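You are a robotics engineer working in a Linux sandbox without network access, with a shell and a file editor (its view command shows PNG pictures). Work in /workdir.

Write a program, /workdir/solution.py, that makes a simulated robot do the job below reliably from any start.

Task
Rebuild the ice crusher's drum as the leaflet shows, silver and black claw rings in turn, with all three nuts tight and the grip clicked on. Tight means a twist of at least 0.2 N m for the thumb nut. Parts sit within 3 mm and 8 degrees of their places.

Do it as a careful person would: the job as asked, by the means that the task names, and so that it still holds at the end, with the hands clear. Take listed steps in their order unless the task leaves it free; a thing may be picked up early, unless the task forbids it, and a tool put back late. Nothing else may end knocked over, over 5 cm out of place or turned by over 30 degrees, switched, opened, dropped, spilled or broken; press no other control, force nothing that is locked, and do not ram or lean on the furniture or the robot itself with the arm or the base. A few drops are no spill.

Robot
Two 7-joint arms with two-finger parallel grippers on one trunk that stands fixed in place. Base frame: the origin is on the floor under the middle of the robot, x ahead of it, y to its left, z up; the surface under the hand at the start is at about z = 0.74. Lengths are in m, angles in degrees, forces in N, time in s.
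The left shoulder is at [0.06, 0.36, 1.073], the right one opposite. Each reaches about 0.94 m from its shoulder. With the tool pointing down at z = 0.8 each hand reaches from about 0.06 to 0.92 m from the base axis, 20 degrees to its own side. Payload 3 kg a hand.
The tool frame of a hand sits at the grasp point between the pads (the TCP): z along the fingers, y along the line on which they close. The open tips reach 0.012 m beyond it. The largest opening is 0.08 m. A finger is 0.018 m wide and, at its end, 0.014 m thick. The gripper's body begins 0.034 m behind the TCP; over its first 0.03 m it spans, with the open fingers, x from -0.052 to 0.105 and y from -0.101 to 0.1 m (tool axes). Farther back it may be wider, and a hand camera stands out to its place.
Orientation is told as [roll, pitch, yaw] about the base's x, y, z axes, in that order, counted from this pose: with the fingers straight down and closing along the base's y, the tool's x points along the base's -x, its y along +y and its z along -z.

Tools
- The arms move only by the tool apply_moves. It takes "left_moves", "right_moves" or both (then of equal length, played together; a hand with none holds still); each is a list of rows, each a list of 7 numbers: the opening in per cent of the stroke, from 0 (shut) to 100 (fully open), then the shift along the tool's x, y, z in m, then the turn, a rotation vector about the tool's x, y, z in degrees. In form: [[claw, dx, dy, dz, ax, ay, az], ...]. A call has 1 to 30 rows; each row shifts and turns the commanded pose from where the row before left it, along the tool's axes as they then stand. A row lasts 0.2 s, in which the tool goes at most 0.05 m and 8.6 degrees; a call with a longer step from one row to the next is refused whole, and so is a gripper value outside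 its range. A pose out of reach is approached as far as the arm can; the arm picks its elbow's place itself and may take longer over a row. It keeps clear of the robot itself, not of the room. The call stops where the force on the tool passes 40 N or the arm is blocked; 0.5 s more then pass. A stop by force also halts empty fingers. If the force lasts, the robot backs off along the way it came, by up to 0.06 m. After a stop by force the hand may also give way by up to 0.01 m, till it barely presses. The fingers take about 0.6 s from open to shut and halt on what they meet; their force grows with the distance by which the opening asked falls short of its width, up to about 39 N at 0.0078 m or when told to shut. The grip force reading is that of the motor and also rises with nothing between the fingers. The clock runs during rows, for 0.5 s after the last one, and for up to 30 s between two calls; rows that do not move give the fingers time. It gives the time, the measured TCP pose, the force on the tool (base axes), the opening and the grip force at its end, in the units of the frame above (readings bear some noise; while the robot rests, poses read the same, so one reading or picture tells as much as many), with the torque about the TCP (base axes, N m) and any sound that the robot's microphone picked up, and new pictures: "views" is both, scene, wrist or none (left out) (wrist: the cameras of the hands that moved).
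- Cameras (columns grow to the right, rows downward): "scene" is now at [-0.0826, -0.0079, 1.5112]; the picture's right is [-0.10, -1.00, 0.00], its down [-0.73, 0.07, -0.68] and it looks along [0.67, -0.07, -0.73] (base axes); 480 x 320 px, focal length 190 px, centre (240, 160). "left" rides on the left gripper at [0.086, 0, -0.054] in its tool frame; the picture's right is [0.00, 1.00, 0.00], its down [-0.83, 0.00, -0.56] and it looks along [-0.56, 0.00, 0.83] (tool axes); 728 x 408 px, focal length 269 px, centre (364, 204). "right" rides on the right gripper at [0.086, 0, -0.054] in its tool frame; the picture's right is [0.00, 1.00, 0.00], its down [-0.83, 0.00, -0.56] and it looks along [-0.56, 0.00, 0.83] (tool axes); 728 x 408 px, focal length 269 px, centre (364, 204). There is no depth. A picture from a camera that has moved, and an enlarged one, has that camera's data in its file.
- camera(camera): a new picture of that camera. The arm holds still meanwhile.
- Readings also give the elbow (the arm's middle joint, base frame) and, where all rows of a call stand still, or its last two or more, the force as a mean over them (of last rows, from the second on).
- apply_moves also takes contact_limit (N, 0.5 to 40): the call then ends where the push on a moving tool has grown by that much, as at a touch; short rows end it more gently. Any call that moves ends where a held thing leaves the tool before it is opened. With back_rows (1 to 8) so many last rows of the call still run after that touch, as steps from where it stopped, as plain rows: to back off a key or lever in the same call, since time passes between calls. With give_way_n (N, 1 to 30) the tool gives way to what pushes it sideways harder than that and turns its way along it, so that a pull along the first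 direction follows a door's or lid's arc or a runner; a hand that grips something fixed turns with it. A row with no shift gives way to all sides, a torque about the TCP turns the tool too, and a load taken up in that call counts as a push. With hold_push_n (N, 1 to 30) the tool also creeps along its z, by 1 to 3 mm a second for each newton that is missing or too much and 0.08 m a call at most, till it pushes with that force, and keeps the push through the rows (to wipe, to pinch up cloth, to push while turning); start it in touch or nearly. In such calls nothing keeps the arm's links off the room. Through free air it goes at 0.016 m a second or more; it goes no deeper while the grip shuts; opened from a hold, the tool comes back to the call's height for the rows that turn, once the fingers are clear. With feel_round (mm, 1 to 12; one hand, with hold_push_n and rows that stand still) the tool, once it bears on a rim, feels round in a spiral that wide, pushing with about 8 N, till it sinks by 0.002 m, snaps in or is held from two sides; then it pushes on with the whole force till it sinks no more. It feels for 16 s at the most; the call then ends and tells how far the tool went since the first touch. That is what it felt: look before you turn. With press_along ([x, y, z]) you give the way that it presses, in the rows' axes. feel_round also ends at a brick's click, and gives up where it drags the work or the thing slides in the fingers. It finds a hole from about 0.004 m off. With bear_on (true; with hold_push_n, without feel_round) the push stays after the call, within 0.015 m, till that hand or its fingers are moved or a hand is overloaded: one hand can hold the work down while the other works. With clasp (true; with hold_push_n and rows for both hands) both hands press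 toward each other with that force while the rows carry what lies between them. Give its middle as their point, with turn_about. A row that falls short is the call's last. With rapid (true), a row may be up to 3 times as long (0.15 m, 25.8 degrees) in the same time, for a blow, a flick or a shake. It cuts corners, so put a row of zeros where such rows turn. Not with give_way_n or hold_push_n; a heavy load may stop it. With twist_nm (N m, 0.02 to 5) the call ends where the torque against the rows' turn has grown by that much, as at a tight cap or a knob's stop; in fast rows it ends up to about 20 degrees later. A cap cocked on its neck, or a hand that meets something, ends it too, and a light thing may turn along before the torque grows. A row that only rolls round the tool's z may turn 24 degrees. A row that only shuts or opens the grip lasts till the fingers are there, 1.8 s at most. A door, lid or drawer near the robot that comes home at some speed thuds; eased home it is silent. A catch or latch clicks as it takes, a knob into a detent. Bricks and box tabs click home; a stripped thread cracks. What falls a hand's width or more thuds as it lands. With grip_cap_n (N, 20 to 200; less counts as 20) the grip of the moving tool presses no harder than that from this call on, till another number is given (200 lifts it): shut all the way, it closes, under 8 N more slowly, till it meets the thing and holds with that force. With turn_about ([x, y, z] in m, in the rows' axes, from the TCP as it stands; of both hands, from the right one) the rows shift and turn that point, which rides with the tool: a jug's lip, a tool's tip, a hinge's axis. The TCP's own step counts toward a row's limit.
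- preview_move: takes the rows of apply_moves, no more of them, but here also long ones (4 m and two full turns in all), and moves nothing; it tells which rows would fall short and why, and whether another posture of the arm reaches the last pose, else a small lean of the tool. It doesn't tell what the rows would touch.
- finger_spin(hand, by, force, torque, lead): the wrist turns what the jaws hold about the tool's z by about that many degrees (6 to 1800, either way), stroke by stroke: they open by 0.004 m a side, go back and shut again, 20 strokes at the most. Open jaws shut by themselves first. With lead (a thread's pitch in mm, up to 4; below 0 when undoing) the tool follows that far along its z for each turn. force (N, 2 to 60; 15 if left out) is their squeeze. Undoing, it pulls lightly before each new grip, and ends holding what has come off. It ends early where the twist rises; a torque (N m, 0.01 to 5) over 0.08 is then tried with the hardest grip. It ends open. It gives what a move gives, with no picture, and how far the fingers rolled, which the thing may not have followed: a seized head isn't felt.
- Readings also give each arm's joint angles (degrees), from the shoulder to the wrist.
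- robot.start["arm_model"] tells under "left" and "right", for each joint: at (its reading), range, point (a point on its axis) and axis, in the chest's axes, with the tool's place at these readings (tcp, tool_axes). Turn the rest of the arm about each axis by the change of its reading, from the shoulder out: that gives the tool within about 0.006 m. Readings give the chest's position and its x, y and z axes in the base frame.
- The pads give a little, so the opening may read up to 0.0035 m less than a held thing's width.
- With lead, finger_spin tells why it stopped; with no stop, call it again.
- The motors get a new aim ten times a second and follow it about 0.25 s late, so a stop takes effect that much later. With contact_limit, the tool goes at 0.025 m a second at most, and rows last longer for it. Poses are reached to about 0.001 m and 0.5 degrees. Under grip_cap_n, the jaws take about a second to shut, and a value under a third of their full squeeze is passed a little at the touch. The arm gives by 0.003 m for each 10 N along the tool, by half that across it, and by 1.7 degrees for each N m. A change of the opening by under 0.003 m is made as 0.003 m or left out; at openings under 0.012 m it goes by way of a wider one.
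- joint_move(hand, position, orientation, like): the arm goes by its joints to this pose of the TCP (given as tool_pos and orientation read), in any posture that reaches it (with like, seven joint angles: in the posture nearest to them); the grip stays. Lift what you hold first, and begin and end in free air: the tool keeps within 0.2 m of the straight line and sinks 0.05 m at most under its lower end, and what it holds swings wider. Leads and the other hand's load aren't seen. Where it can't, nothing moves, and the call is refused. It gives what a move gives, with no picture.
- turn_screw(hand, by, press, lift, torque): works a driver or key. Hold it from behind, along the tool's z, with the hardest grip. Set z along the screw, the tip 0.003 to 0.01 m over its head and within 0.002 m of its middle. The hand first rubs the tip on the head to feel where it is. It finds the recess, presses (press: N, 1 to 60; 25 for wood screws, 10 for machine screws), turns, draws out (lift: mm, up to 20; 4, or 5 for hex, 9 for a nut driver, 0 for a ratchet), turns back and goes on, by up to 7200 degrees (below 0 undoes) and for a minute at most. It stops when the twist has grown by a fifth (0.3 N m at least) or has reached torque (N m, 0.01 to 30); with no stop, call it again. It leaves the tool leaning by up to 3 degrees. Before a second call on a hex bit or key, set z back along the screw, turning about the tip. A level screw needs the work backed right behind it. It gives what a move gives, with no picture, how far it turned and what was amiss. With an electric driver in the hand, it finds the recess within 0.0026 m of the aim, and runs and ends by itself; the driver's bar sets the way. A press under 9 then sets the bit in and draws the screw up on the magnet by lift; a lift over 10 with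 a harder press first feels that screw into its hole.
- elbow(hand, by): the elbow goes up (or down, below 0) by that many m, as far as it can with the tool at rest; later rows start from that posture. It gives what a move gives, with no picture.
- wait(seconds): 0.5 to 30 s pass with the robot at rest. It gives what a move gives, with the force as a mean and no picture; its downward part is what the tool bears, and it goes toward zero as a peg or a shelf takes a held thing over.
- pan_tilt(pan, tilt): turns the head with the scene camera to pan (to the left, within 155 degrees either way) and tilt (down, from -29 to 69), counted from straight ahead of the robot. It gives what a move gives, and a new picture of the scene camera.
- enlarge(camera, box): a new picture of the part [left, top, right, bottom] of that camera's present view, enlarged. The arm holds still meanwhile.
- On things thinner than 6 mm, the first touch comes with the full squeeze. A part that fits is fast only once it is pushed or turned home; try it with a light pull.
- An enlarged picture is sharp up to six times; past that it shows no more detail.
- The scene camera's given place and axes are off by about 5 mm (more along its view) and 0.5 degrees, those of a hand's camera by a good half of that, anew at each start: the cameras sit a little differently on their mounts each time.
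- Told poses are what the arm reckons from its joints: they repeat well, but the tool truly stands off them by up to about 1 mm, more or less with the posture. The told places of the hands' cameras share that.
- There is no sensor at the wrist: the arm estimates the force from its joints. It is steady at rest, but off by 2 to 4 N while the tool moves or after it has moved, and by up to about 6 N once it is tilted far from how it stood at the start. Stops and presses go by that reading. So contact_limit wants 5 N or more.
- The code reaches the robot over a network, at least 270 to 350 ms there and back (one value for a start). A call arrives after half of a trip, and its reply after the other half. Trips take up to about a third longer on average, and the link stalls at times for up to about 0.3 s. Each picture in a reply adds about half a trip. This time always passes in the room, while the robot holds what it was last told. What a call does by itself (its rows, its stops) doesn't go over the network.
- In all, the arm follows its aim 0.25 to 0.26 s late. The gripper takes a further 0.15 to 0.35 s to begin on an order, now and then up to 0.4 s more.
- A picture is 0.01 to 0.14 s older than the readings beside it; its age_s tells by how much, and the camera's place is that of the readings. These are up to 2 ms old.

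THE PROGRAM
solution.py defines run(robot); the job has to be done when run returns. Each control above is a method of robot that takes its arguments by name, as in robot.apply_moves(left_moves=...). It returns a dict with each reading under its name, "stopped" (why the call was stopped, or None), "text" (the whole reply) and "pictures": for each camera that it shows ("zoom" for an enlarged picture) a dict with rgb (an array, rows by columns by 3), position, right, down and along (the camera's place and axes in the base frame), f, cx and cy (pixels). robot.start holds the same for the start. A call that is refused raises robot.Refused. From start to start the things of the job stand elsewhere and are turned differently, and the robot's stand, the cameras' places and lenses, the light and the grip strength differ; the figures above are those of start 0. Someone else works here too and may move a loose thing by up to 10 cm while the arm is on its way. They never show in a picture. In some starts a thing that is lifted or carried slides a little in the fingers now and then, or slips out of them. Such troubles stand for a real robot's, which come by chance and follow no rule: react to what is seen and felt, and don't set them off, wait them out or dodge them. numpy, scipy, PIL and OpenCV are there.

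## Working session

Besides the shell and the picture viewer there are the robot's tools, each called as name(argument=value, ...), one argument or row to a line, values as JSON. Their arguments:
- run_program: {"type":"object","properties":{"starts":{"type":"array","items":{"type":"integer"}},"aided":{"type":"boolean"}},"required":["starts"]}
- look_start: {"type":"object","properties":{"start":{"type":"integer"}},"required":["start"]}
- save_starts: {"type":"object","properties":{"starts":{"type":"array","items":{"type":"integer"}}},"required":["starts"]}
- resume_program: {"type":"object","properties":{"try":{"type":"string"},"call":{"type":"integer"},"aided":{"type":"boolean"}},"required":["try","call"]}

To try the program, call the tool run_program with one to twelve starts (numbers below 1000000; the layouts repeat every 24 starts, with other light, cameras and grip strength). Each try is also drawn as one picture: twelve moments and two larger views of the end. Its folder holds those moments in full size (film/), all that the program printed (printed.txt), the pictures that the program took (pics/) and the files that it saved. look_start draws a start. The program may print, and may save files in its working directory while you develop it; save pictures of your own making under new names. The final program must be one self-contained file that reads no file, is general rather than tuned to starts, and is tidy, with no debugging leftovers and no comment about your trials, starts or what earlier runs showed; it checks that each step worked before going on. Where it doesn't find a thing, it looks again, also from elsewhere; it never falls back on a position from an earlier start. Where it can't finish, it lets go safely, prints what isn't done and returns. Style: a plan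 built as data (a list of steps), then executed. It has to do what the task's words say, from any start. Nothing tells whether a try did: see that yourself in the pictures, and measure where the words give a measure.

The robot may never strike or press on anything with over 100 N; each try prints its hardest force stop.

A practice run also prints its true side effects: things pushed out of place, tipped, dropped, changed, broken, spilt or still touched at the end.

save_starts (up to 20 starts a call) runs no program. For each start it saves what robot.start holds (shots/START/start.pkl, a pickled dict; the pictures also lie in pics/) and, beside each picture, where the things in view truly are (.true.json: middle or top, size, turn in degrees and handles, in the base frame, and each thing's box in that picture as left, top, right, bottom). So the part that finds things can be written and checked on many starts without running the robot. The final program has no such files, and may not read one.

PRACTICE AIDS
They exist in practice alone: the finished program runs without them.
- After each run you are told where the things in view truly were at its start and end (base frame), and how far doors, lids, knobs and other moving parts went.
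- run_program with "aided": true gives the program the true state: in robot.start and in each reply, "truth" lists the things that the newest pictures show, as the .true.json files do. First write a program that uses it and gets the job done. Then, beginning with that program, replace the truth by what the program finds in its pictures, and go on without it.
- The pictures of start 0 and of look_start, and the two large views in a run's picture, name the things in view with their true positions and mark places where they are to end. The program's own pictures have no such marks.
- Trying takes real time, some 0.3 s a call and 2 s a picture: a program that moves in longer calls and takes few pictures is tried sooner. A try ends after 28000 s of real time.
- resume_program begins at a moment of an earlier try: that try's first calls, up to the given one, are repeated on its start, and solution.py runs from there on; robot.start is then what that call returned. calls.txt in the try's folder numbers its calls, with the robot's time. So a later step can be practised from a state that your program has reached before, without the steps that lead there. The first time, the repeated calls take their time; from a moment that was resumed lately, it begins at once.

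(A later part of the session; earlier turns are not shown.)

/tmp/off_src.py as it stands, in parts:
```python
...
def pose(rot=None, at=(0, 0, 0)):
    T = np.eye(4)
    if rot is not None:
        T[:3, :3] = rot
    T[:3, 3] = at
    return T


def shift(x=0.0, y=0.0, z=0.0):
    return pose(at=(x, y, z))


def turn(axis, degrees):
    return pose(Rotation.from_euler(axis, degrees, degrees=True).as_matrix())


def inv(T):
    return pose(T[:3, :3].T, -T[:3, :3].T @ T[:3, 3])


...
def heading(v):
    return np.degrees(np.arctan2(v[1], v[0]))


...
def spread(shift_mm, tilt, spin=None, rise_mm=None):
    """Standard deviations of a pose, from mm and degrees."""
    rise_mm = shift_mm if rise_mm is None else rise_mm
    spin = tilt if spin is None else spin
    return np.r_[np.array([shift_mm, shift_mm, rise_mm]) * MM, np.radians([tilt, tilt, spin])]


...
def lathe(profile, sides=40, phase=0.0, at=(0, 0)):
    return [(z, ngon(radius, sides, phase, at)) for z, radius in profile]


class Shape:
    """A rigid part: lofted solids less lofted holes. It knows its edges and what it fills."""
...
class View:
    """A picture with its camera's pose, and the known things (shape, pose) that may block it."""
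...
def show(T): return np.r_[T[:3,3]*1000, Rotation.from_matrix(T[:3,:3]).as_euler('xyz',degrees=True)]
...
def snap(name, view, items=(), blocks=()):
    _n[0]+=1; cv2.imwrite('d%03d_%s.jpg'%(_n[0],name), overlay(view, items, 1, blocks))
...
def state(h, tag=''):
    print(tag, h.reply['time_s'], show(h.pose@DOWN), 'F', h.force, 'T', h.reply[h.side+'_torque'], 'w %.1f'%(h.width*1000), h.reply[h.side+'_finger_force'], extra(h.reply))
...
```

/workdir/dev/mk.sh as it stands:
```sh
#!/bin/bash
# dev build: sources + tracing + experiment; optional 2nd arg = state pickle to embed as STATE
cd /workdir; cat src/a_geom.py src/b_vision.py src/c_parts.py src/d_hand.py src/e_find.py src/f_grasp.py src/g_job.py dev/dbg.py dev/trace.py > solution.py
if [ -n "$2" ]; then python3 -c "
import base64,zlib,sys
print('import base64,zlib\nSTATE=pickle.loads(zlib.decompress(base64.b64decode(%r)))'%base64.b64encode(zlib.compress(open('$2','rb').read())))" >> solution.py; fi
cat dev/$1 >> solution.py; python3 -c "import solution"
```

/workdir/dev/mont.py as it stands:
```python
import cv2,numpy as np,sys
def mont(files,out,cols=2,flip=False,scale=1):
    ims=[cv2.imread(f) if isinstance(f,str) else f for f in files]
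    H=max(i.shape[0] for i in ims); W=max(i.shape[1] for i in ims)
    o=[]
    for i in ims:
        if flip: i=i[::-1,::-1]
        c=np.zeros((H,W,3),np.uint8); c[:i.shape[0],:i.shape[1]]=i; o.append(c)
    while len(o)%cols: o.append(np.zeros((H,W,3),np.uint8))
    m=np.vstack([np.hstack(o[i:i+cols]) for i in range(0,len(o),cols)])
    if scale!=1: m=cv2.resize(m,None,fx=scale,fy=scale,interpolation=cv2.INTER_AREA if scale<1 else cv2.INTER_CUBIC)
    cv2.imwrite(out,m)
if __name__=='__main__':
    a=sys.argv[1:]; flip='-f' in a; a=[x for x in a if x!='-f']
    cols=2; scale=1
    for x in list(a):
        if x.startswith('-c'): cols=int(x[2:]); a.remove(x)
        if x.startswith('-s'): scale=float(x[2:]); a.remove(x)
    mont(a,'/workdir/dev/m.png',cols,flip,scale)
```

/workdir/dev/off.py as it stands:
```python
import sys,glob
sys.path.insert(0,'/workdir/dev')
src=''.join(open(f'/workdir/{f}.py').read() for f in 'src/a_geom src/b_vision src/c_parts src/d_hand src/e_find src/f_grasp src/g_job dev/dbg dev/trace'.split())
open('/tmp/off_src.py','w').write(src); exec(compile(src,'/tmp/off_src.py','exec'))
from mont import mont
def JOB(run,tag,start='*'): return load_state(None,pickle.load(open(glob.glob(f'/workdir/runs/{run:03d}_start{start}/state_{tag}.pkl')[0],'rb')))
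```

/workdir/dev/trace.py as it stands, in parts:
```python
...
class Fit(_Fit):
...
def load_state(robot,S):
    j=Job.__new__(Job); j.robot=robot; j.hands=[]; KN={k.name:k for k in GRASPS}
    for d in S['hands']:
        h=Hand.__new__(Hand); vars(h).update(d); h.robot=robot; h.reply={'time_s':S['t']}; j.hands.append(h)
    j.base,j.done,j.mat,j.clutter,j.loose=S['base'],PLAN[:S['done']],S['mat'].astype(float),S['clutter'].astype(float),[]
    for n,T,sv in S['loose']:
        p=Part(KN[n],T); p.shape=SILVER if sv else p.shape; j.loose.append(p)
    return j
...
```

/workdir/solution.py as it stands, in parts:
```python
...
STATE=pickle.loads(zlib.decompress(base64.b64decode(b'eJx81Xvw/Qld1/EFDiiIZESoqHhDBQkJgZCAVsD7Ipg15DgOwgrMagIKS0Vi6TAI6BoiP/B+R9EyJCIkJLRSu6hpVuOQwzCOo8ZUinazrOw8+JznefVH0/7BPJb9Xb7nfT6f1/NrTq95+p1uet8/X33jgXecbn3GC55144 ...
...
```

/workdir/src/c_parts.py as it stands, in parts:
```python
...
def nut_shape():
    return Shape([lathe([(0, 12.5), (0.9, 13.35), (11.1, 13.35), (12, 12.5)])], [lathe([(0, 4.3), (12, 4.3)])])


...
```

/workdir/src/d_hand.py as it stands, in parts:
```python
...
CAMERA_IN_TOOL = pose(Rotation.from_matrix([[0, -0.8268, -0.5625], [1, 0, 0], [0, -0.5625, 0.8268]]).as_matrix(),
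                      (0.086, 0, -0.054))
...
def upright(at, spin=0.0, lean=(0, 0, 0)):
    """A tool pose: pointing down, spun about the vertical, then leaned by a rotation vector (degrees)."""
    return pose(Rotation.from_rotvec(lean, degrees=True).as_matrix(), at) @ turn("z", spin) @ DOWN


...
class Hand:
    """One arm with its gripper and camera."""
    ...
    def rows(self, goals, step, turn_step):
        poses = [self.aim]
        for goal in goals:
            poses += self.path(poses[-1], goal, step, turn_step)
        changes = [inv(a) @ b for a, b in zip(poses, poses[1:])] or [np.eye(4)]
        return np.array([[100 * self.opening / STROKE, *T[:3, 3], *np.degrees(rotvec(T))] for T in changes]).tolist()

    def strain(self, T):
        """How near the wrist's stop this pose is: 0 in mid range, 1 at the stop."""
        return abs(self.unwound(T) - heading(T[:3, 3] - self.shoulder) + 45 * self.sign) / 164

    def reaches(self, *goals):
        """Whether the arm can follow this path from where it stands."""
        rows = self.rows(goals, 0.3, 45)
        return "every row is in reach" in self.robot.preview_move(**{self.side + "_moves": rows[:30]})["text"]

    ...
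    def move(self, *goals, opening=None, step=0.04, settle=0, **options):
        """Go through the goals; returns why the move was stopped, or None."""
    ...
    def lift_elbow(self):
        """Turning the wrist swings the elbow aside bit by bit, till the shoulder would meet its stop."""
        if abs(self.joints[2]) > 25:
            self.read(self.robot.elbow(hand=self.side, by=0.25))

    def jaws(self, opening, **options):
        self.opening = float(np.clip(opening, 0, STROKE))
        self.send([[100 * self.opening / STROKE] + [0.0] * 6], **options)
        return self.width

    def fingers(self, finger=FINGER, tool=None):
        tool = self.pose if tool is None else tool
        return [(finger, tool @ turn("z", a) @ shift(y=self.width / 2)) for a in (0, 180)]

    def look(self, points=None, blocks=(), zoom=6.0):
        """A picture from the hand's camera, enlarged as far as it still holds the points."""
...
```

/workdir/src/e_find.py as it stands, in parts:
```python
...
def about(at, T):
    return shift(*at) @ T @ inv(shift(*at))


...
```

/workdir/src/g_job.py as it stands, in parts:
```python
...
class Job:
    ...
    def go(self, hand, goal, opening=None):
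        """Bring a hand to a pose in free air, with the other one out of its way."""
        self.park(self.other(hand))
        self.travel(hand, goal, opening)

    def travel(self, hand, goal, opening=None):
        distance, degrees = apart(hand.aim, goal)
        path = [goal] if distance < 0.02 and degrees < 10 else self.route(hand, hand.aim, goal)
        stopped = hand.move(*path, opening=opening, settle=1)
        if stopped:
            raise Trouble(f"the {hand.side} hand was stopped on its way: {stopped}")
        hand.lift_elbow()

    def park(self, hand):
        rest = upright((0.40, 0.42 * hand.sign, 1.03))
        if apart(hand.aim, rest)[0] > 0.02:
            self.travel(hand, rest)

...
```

View /workdir/dev/m.png

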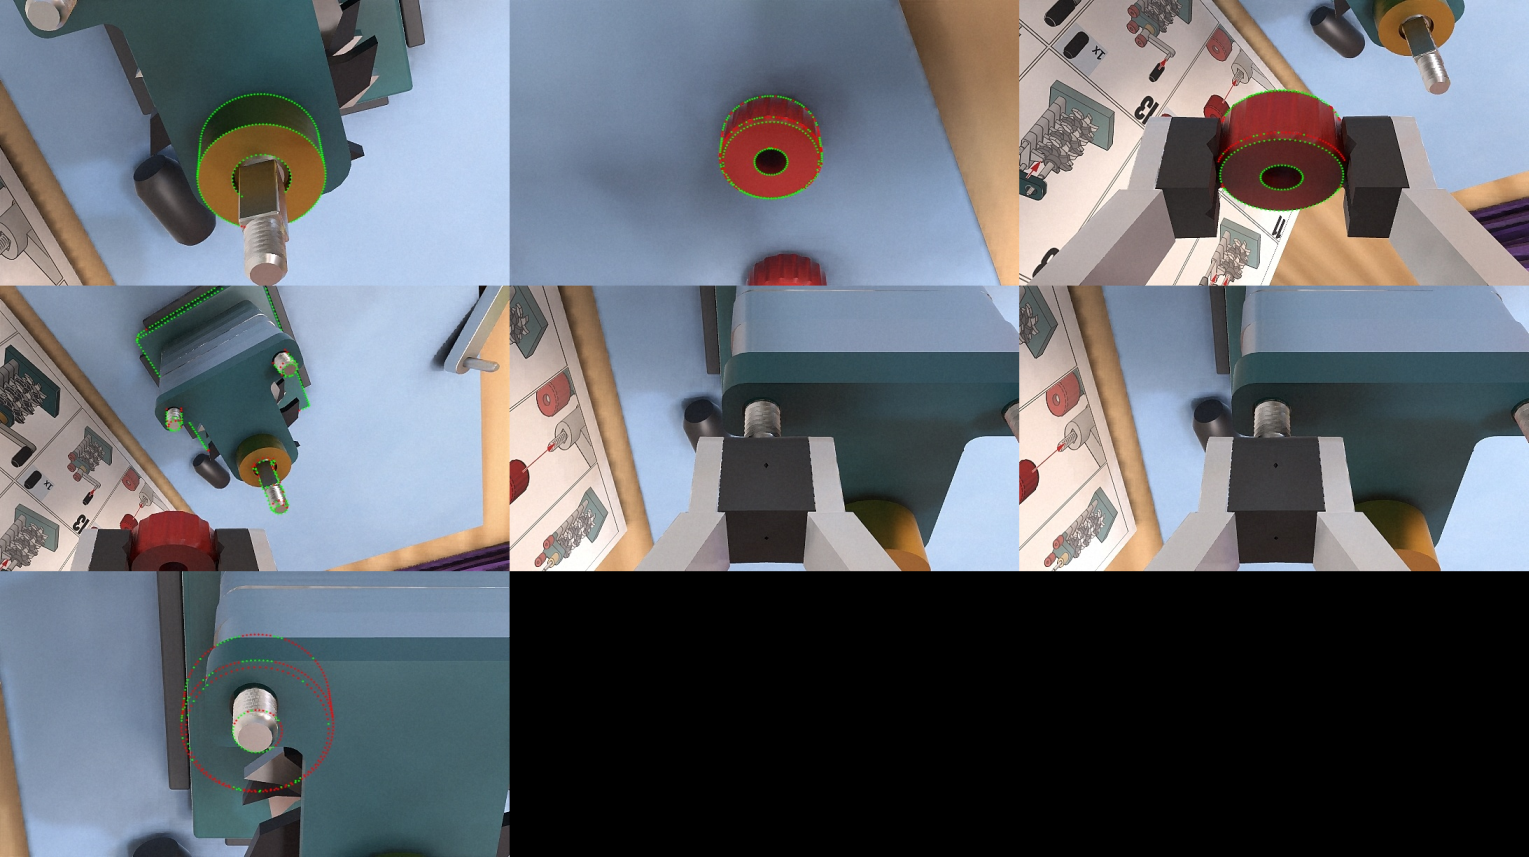

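```bash
cd /workdir && cat > dev/t20.py <<'E'
from off import *
import json
from PIL import Image
def V(run,n,mount):
    d=glob.glob(f'/workdir/runs/{run:03d}_start*')[0]; p=json.load(open(f'{d}/pics/{n}_zoom.json')); p['rgb']=np.array(Image.open(f'{d}/pics/{n}_zoom.png').convert('RGB'))
    v=View(p,mount); v.tool=v.told@inv(CAMERA_IN_TOOL); return v
j=JOB(15,'14'); h=j.hands[1]; h.width=0.0257
def nut(R,r,c,b,H=12): return Shape([lathe([(0,r),(c,R),(H-c,R),(H,r)])],[lathe([(0,b),(H,b)])])
ins=[V(15,326,h.mount),V(14,314,h.mount)]; inh=[V(15,332,h.mount),V(14,321,h.mount)]
for v in inh: v.blocks=h.fingers(tool=v.tool)
for R,r,c,b in [(13.35,12.5,.9,4.3),(13.5,12.6,.9,4.35),(13.5,12.7,.8,4.35),(13.6,12.7,.9,4.4),(13.75,12.7,1,4.4),(13.5,12.7,.9,4.2),(13.5,12.7,.9,4.5)]:
    s=nut(R,r,c,b); o=[]
    for v in ins:
        f=Fit(s,shift(.5626,-.2014,.7525),[v],spread(3,0.4)); o.append('%.2f %s'%(f.score,show(f.pose)[:3]))
    for v in inh:
        f=Fit(s,v.tool@shift(-0.001,0,0.014)@turn('x',180),[v],spread(3,3)); o.append('%.2f %s'%(f.score,show(inv(v.tool)@f.pose@turn('x',180))[:5]))
    print(R,r,c,b,*o)
v=inh[0]; cv2.imwrite('/tmp/a.png',cv2.resize(v.rgb[80:340,230:520,::-1],None,fx=3,fy=3,interpolation=cv2.INTER_CUBIC))
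v=ins[0]; cv2.imwrite('/tmp/b.png',cv2.resize(v.rgb[80:340,230:520,::-1],None,fx=3,fy=3,interpolation=cv2.INTER_CUBIC))
E
cd dev && python3 t20.py && cd .. && python3 dev/mont.py -c2 /tmp/a.png /tmp/b.png
```

```text
13.35 12.5 0.9 4.3 0.60 [ 562.69 -201.23  752.7 ] 0.60 [ 562.72 -201.48  752.61] 0.79 [-1.17  0.04 14.48 -0.21 -0.31] 0.77 [-1.98 -0.09 14.34  0.35 -1.42]
13.5 12.6 0.9 4.35 0.64 [ 562.9  -200.68  751.91] 0.66 [ 562.91 -200.97  751.87] 0.80 [-1.7   0.05 14.83 -0.24 -0.21] 0.79 [-2.5  -0.09 14.68  0.36 -1.32]
13.5 12.7 0.8 4.35 0.56 [ 563.25 -199.99  750.89] 0.57 [ 563.28 -200.28  750.85] 0.78 [-2.17  0.05 15.13 -0.21 -0.14] 0.78 [-2.85 -0.08 14.91  0.3  -1.19]
13.6 12.7 0.9 4.4 0.66 [ 563.13 -200.14  751.11] 0.63 [ 563.27 -200.23  750.82] 0.79 [-2.14  0.05 15.12 -0.23 -0.08] 0.79 [-2.89 -0.09 14.93  0.37 -1.16]
13.75 12.7 1 4.4 0.73 [ 563.14 -200.12  751.09] 0.72 [ 563.23 -200.21  750.83] 0.80 [-2.12  0.05 15.11 -0.21 -0.1 ] 0.82 [-3.06 -0.09 15.03  0.38 -1.27]
13.5 12.7 0.9 4.2 0.54 [ 562.69 -200.89  752.13] 0.59 [ 562.73 -201.23  752.14] 0.76 [-1.88  0.08 14.98 -0.2   0.  ] 0.66 [-2.49 -0.01 14.71  0.48 -1.01]
13.5 12.7 0.9 4.5 0.54 [ 563.26 -199.9   750.77] 0.55 [ 563.32 -200.13  750.69] 0.73 [-2.03  0.05 15.06 -0.24  0.01] 0.73 [-2.61 -0.03 14.78  0.42 -1.  ]
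```

View /workdir/dev/m.png

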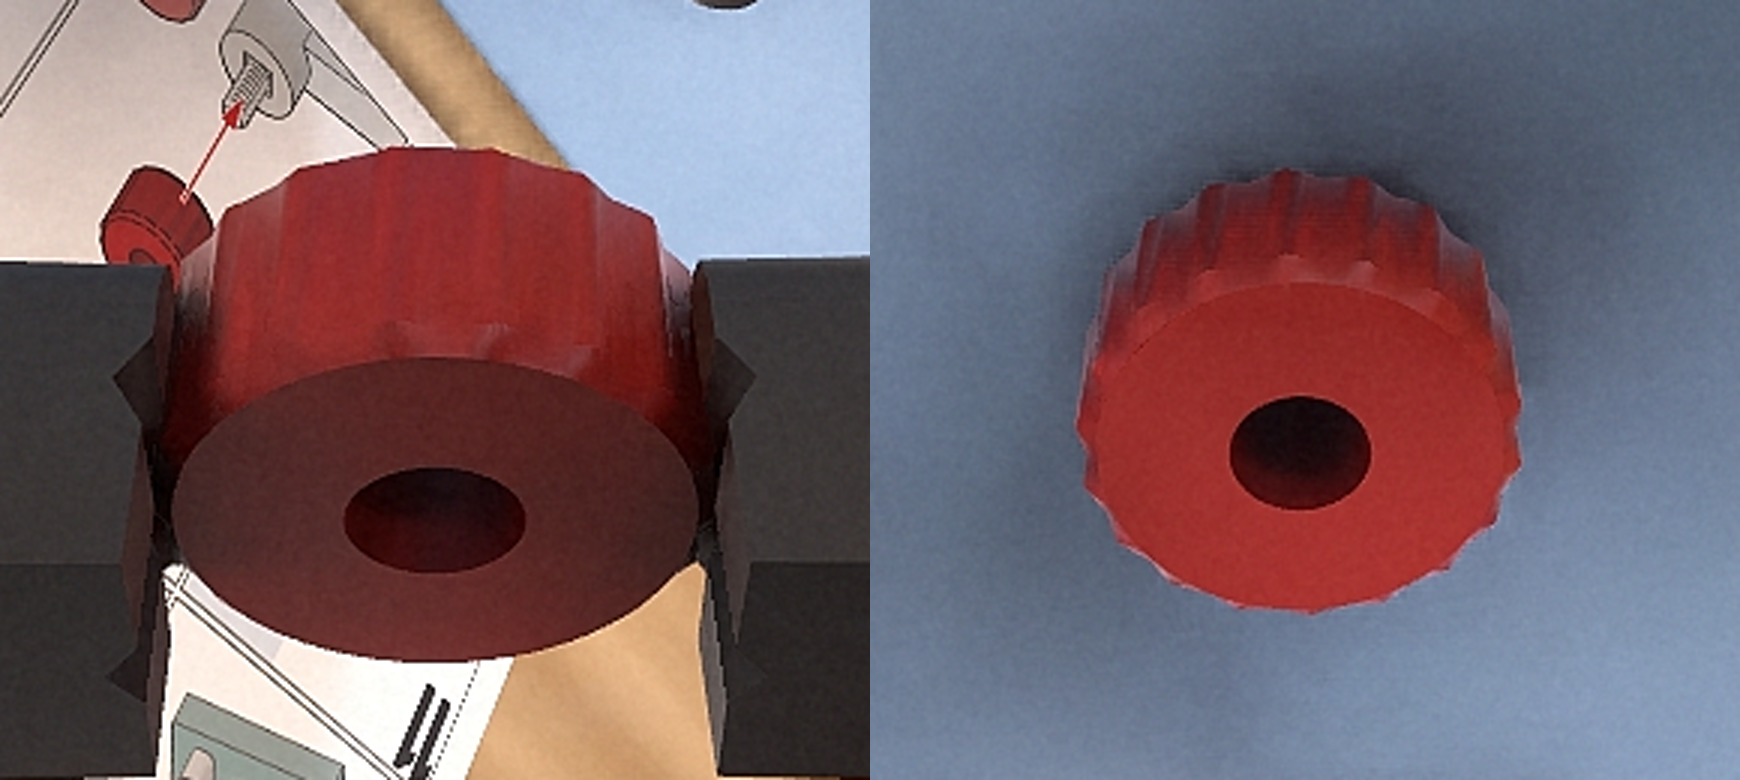

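```bash
cd /workdir
sed -i 's/lathe(\[(0, 12.5), (0.9, 13.35), (11.1, 13.35), (12, 12.5)\])\], \[lathe(\[(0, 4.3), (12, 4.3)\])/lathe([(0, 12.6), (1.1, 13.7), (10.9, 13.7), (12, 12.6)])], [lathe([(0, 4.35), (12, 4.35)])/' src/c_parts.py && grep -n "12.6" src/c_parts.py
cat > dev/e5.py <<'E'
def run(robot):
    j=load_state(robot,STATE); j.hands=[Hand(robot,'left'),Hand(robot,'right')]
    for h in j.hands: j.park(h)
    for h in j.hands:
        j.go(h,upright((0.62,0.1*h.sign,1.0)))
        print(h.side,'columns: heading of the tool axis',list(range(-135,136,45)))
        for lean in (-90,-60,60,90):
            o=''
            for hd in range(-135,136,45):
                T=upright((0.74,0.08,0.92),0)@turn('y',lean); T=about(T[:3,3],turn('z',hd-heading(T[:3,2])))@T
                o+=' %s(%.1f)'%('Y' if h.reaches(shift(z=0.08)@T,T) else '-',h.strain(T))
            print(lean,'cam up' if T[2,0]>0 else 'cam down',o)
        for x,z in ((0.45,1.0),(0.55,1.0),(0.55,1.1)):
            o=''
            for sp in range(-180,180,30):
                T=upright((x,0,z),sp,(-90*h.sign,0,0)); o+=' %d:%s'%(sp,'Y' if h.reaches(T@shift(z=-0.06),T) else '-')
            print('over',x,z,T[:3,2],o)
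    L,R=j.hands
    j.go(L,upright((0.55,0,1.05),-90,(-90,0,0))); L.jaws(0.027); state(L); print(L.joints,L.reply['left_elbow'])
    T=upright((0.55,-0.012,1.05),0,(90,0,0))
    j.travel(R,T@shift(z=-0.1),0.04); state(R); print(R.joints,R.reply['right_elbow'])
    print(robot.preview_move(right_moves=R.rows([T],0.3,45))['text'])
    snap('r',R.look()); snap('l',L.look())
    print(R.move(T,step=0.01,contact_limit=8,settle=1)); state(R)
    snap('r',R.look()); snap('l',L.look())
    print(L.move(L.aim@shift(z=-0.06),step=0.01,contact_limit=8,settle=1)); state(L)
E
dev/mk.sh e5.py runs/011_start4/state_02.pkl
```

```text
33:    return Shape([lathe([(0, 12.6), (1.1, 13.7), (10.9, 13.7), (12, 12.6)])], [lathe([(0, 4.35), (12, 4.35)])])
63:    end = [(-6, box(-9.4, 9.4, -0.5, 15)), (9, box(-9.4, 9.4, -0.5, 15)), (12.6, box(-7, 7, -0.5, 15))]
```

run_program(
  starts=[4],
  aided=true,
)

```text
start 4: the program ran to its end; ended at 82 s after 145 calls; force stops 0; side effects: none; picture: runs/016_start4/film.png
truly, at the start (base frame, m): silver claw ring middle [0.554, 0.28, 0.759], turned -33.0 degrees; comb piece middle [0.562, -0.259, 0.759], turned -87.0 degrees; black claw ring middle [0.651, 0.09, 0.759], turned 109.0 degrees; comb piece middle [0.564, -0.331, 0.759], turned -94.0 degrees; silver claw ring middle [0.784, 0.301, 0.759], turned 130.0 degrees; comb piece middle [0.464, -0.312, 0.747], turned 55.0 degrees; black claw ring middle [0.524, 0.162, 0.759], turned 63.0 degrees; comb piece middle [0.668, -0.331, 0.759], turned -88.0 degrees; silver claw ring middle [0.78, 0.193, 0.759], turned -99.0 degrees; comb piece middle [0.772, -0.259, 0.759], turned -86.0 degrees; black claw ring middle [0.668, 0.189, 0.759], turned 93.0 degrees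; comb piece middle [0.774, -0.331, 0.759], turned -93.0 degrees; top plate middle [0.763, -0.179, 0.757], turned -90.0 degrees; brass bush middle [0.469, -0.086, 0.751], turned -117.0 degrees; crank arm middle [0.513, 0.01, 0.766], turned -133.0 degrees; thumb nut middle [0.584, -0.143, 0.758], turned 3.0 degrees
truly, at the end (base frame, m): silver claw ring middle [0.554, 0.28, 0.759], turned -33.0 degrees; comb piece middle [0.562, -0.259, 0.759], turned -87.0 degrees; black claw ring middle [0.651, 0.09, 0.759], turned 109.0 degrees; comb piece middle [0.564, -0.331, 0.759], turned -94.0 degrees; silver claw ring middle [0.784, 0.301, 0.759], turned 130.0 degrees; comb piece middle [0.464, -0.312, 0.747], turned 55.0 degrees; black claw ring middle [0.524, 0.162, 0.759], turned 63.0 degrees; comb piece middle [0.668, -0.331, 0.759], turned -88.0 degrees; silver claw ring middle [0.78, 0.193, 0.759], turned -99.0 degrees; comb piece middle [0.772, -0.259, 0.759], turned -86.0 degrees; black claw ring middle [0.668, 0.189, 0.759], turned 93.0 degrees; comb piece middle [0.774, -0.331, 0.759], turned -93.0 degrees; top plate middle [0.763, -0.179, 0.757], turned -90.0 degrees; brass bush middle [0.469, -0.086, 0.751], turned -117.0 degrees; crank arm middle [0.513, 0.01, 0.766], turned -133.0 degrees; thumb nut middle [0.584, -0.143, 0.758], turned 3.0 degrees
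left columns: heading of the tool axis [-135, -90, -45, 0, 45, 90, 135]
-90 cam down  -(0.4) Y(0.1) Y(0.1) Y(0.4) Y(0.7) -(1.0) -(1.0)
-60 cam down  -(0.4) Y(0.1) Y(0.1) Y(0.4) Y(0.7) -(1.0) -(1.0)
60 cam up  -(0.7) Y(1.0) Y(1.0) Y(0.7) Y(0.4) -(0.1) -(0.1)
90 cam up  -(0.7) Y(1.0) -(1.0) Y(0.7) Y(0.4) -(0.1) -(0.1)
over 0.45 1.0 [ 0. -1. -0.]  -180:Y -150:Y -120:Y -90:Y -60:Y -30:Y 0:Y 30:Y 60:Y 90:Y 120:- 150:Y
over 0.55 1.0 [ 0. -1. -0.]  -180:Y -150:Y -120:Y -90:Y -60:Y -30:Y 0:Y 30:Y 60:Y 90:Y 120:- 150:Y
over 0.55 1.1 [ 0. -1. -0.]  -180:Y -150:Y -120:Y -90:Y -60:Y -30:Y 0:Y 30:Y 60:Y 90:Y 120:- 150:Y
right columns: heading of the tool axis [-135, -90, -45, 0, 45, 90, 135]
-90 cam down  -(0.9) -(1.0) Y(0.7) -(0.5) Y(0.2) Y(0.1) -(0.3)
-60 cam down  -(0.9) -(1.0) Y(0.7) Y(0.5) Y(0.2) Y(0.1) -(0.3)
60 cam up  -(0.2) -(0.1) Y(0.3) Y(0.6) Y(0.9) Y(1.0) -(0.7)
90 cam up  -(0.2) -(0.1) Y(0.3) Y(0.6) -(0.9) Y(1.0) -(0.7)
over 0.45 1.0 [ 0.  1. -0.]  -180:Y -150:Y -120:- -90:Y -60:Y -30:Y 0:Y 30:Y 60:Y 90:Y 120:Y 150:Y
over 0.55 1.0 [ 0.  1. -0.]  -180:Y -150:Y -120:- -90:Y -60:Y -30:Y 0:Y 30:Y 60:Y 90:Y 120:Y 150:Y
over 0.55 1.1 [ 0.  1. -0.]  -180:Y -150:Y -120:- -90:Y -60:Y -30:Y 0:Y 30:Y 60:Y 90:Y 120:Y 150:Y
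solution.py:1362: UserWarning: Gimbal lock detected. Setting third angle to zero since it is not possible to uniquely determine all angles.
  j.go(L,upright((0.55,0,1.05),-90,(-90,0,0))); L.jaws(0.027); state(L); print(L.joints,L.reply['left_elbow'])
 67.0 [ 550.1    0.5 1049.9  -90.   -90.     0. ] F [-0.2  2.5 -1. ] T [-0.01, 0.11, 0.24] w 26.9 0.1 []
[  46.5   14.8  -28.7  127.4  108.9   83.4 -140.4] [0.1921, 0.278, 1.36]
 70.7 [ 549.5 -111.5 1050.    90.1   -0.2    0.1] F [ 2.6  2.3 -0.3] T [0.05, 0.29, 0.15] w 40.2 0.1 []
[ 28.8  10.8 -24.2 132.   96.6  90.5 -51.9] [0.193, -0.3249, 1.3692]
every row is in reach
None
 77.0 [ 549.9  -11.  1050.    90.    -0.2    0.1] F [3.  1.8 0.3] T [0.03, 0.23, 0.05] w 40.2 0.0 []
None
solution.py:1369: UserWarning: Gimbal lock detected. Setting third angle to zero since it is not possible to uniquely determine all angles.
  print(L.move(L.aim@shift(z=-0.06),step=0.01,contact_limit=8,settle=1)); state(L)
 81.5 [ 550.4   60.5 1050.   -90.   -90.     0. ] F [ 0.9  0.4 -0.3] T [0.16, 0.14, 0.09] w 26.9 0.1 []
```

```bash
cd /workdir && cat runs/016_start4/printed.txt | cut -c1-330
```

```text
left columns: heading of the tool axis [-135, -90, -45, 0, 45, 90, 135]
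-90 cam down  -(0.4) Y(0.1) Y(0.1) Y(0.4) Y(0.7) -(1.0) -(1.0)
-60 cam down  -(0.4) Y(0.1) Y(0.1) Y(0.4) Y(0.7) -(1.0) -(1.0)
60 cam up  -(0.7) Y(1.0) Y(1.0) Y(0.7) Y(0.4) -(0.1) -(0.1)
90 cam up  -(0.7) Y(1.0) -(1.0) Y(0.7) Y(0.4) -(0.1) -(0.1)
over 0.45 1.0 [ 0. -1. -0.]  -180:Y -150:Y -120:Y -90:Y -60:Y -30:Y 0:Y 30:Y 60:Y 90:Y 120:- 150:Y
over 0.55 1.0 [ 0. -1. -0.]  -180:Y -150:Y -120:Y -90:Y -60:Y -30:Y 0:Y 30:Y 60:Y 90:Y 120:- 150:Y
over 0.55 1.1 [ 0. -1. -0.]  -180:Y -150:Y -120:Y -90:Y -60:Y -30:Y 0:Y 30:Y 60:Y 90:Y 120:- 150:Y
right columns: heading of the tool axis [-135, -90, -45, 0, 45, 90, 135]
-90 cam down  -(0.9) -(1.0) Y(0.7) -(0.5) Y(0.2) Y(0.1) -(0.3)
-60 cam down  -(0.9) -(1.0) Y(0.7) Y(0.5) Y(0.2) Y(0.1) -(0.3)
60 cam up  -(0.2) -(0.1) Y(0.3) Y(0.6) Y(0.9) Y(1.0) -(0.7)
90 cam up  -(0.2) -(0.1) Y(0.3) Y(0.6) -(0.9) Y(1.0) -(0.7)
over 0.45 1.0 [ 0.  1. -0.]  -180:Y -150:Y -120:- -90:Y -60:Y -30:Y 0:Y 30:Y 60:Y 90:Y 120:Y 150:Y
over 0.55 1.0 [ 0.  1. -0.]  -180:Y -150:Y -120:- -90:Y -60:Y -30:Y 0:Y 30:Y 60:Y 90:Y 120:Y 150:Y
over 0.55 1.1 [ 0.  1. -0.]  -180:Y -150:Y -120:- -90:Y -60:Y -30:Y 0:Y 30:Y 60:Y 90:Y 120:Y 150:Y
solution.py:1362: UserWarning: Gimbal lock detected. Setting third angle to zero since it is not possible to uniquely determine all angles.
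  j.go(L,upright((0.55,0,1.05),-90,(-90,0,0))); L.jaws(0.027); state(L); print(L.joints,L.reply['left_elbow'])
 67.0 [ 550.1    0.5 1049.9  -90.   -90.     0. ] F [-0.2  2.5 -1. ] T [-0.01, 0.11, 0.24] w 26.9 0.1 []
[  46.5   14.8  -28.7  127.4  108.9   83.4 -140.4] [0.1921, 0.278, 1.36]
 70.7 [ 549.5 -111.5 1050.    90.1   -0.2    0.1] F [ 2.6  2.3 -0.3] T [0.05, 0.29, 0.15] w 40.2 0.1 []
[ 28.8  10.8 -24.2 132.   96.6  90.5 -51.9] [0.193, -0.3249, 1.3692]
every row is in reach
None
 77.0 [ 549.9  -11.  1050.    90.    -0.2    0.1] F [3.  1.8 0.3] T [0.03, 0.23, 0.05] w 40.2 0.0 []
None
solution.py:1369: UserWarning: Gimbal lock detected. Setting third angle to zero since it is not possible to uniquely determine all angles.
  print(L.move(L.aim@shift(z=-0.06),step=0.01,contact_limit=8,settle=1)); state(L)
 81.5 [ 550.4   60.5 1050.   -90.   -90.     0. ] F [ 0.9  0.4 -0.3] T [0.16, 0.14, 0.09] w 26.9 0.1 []
```

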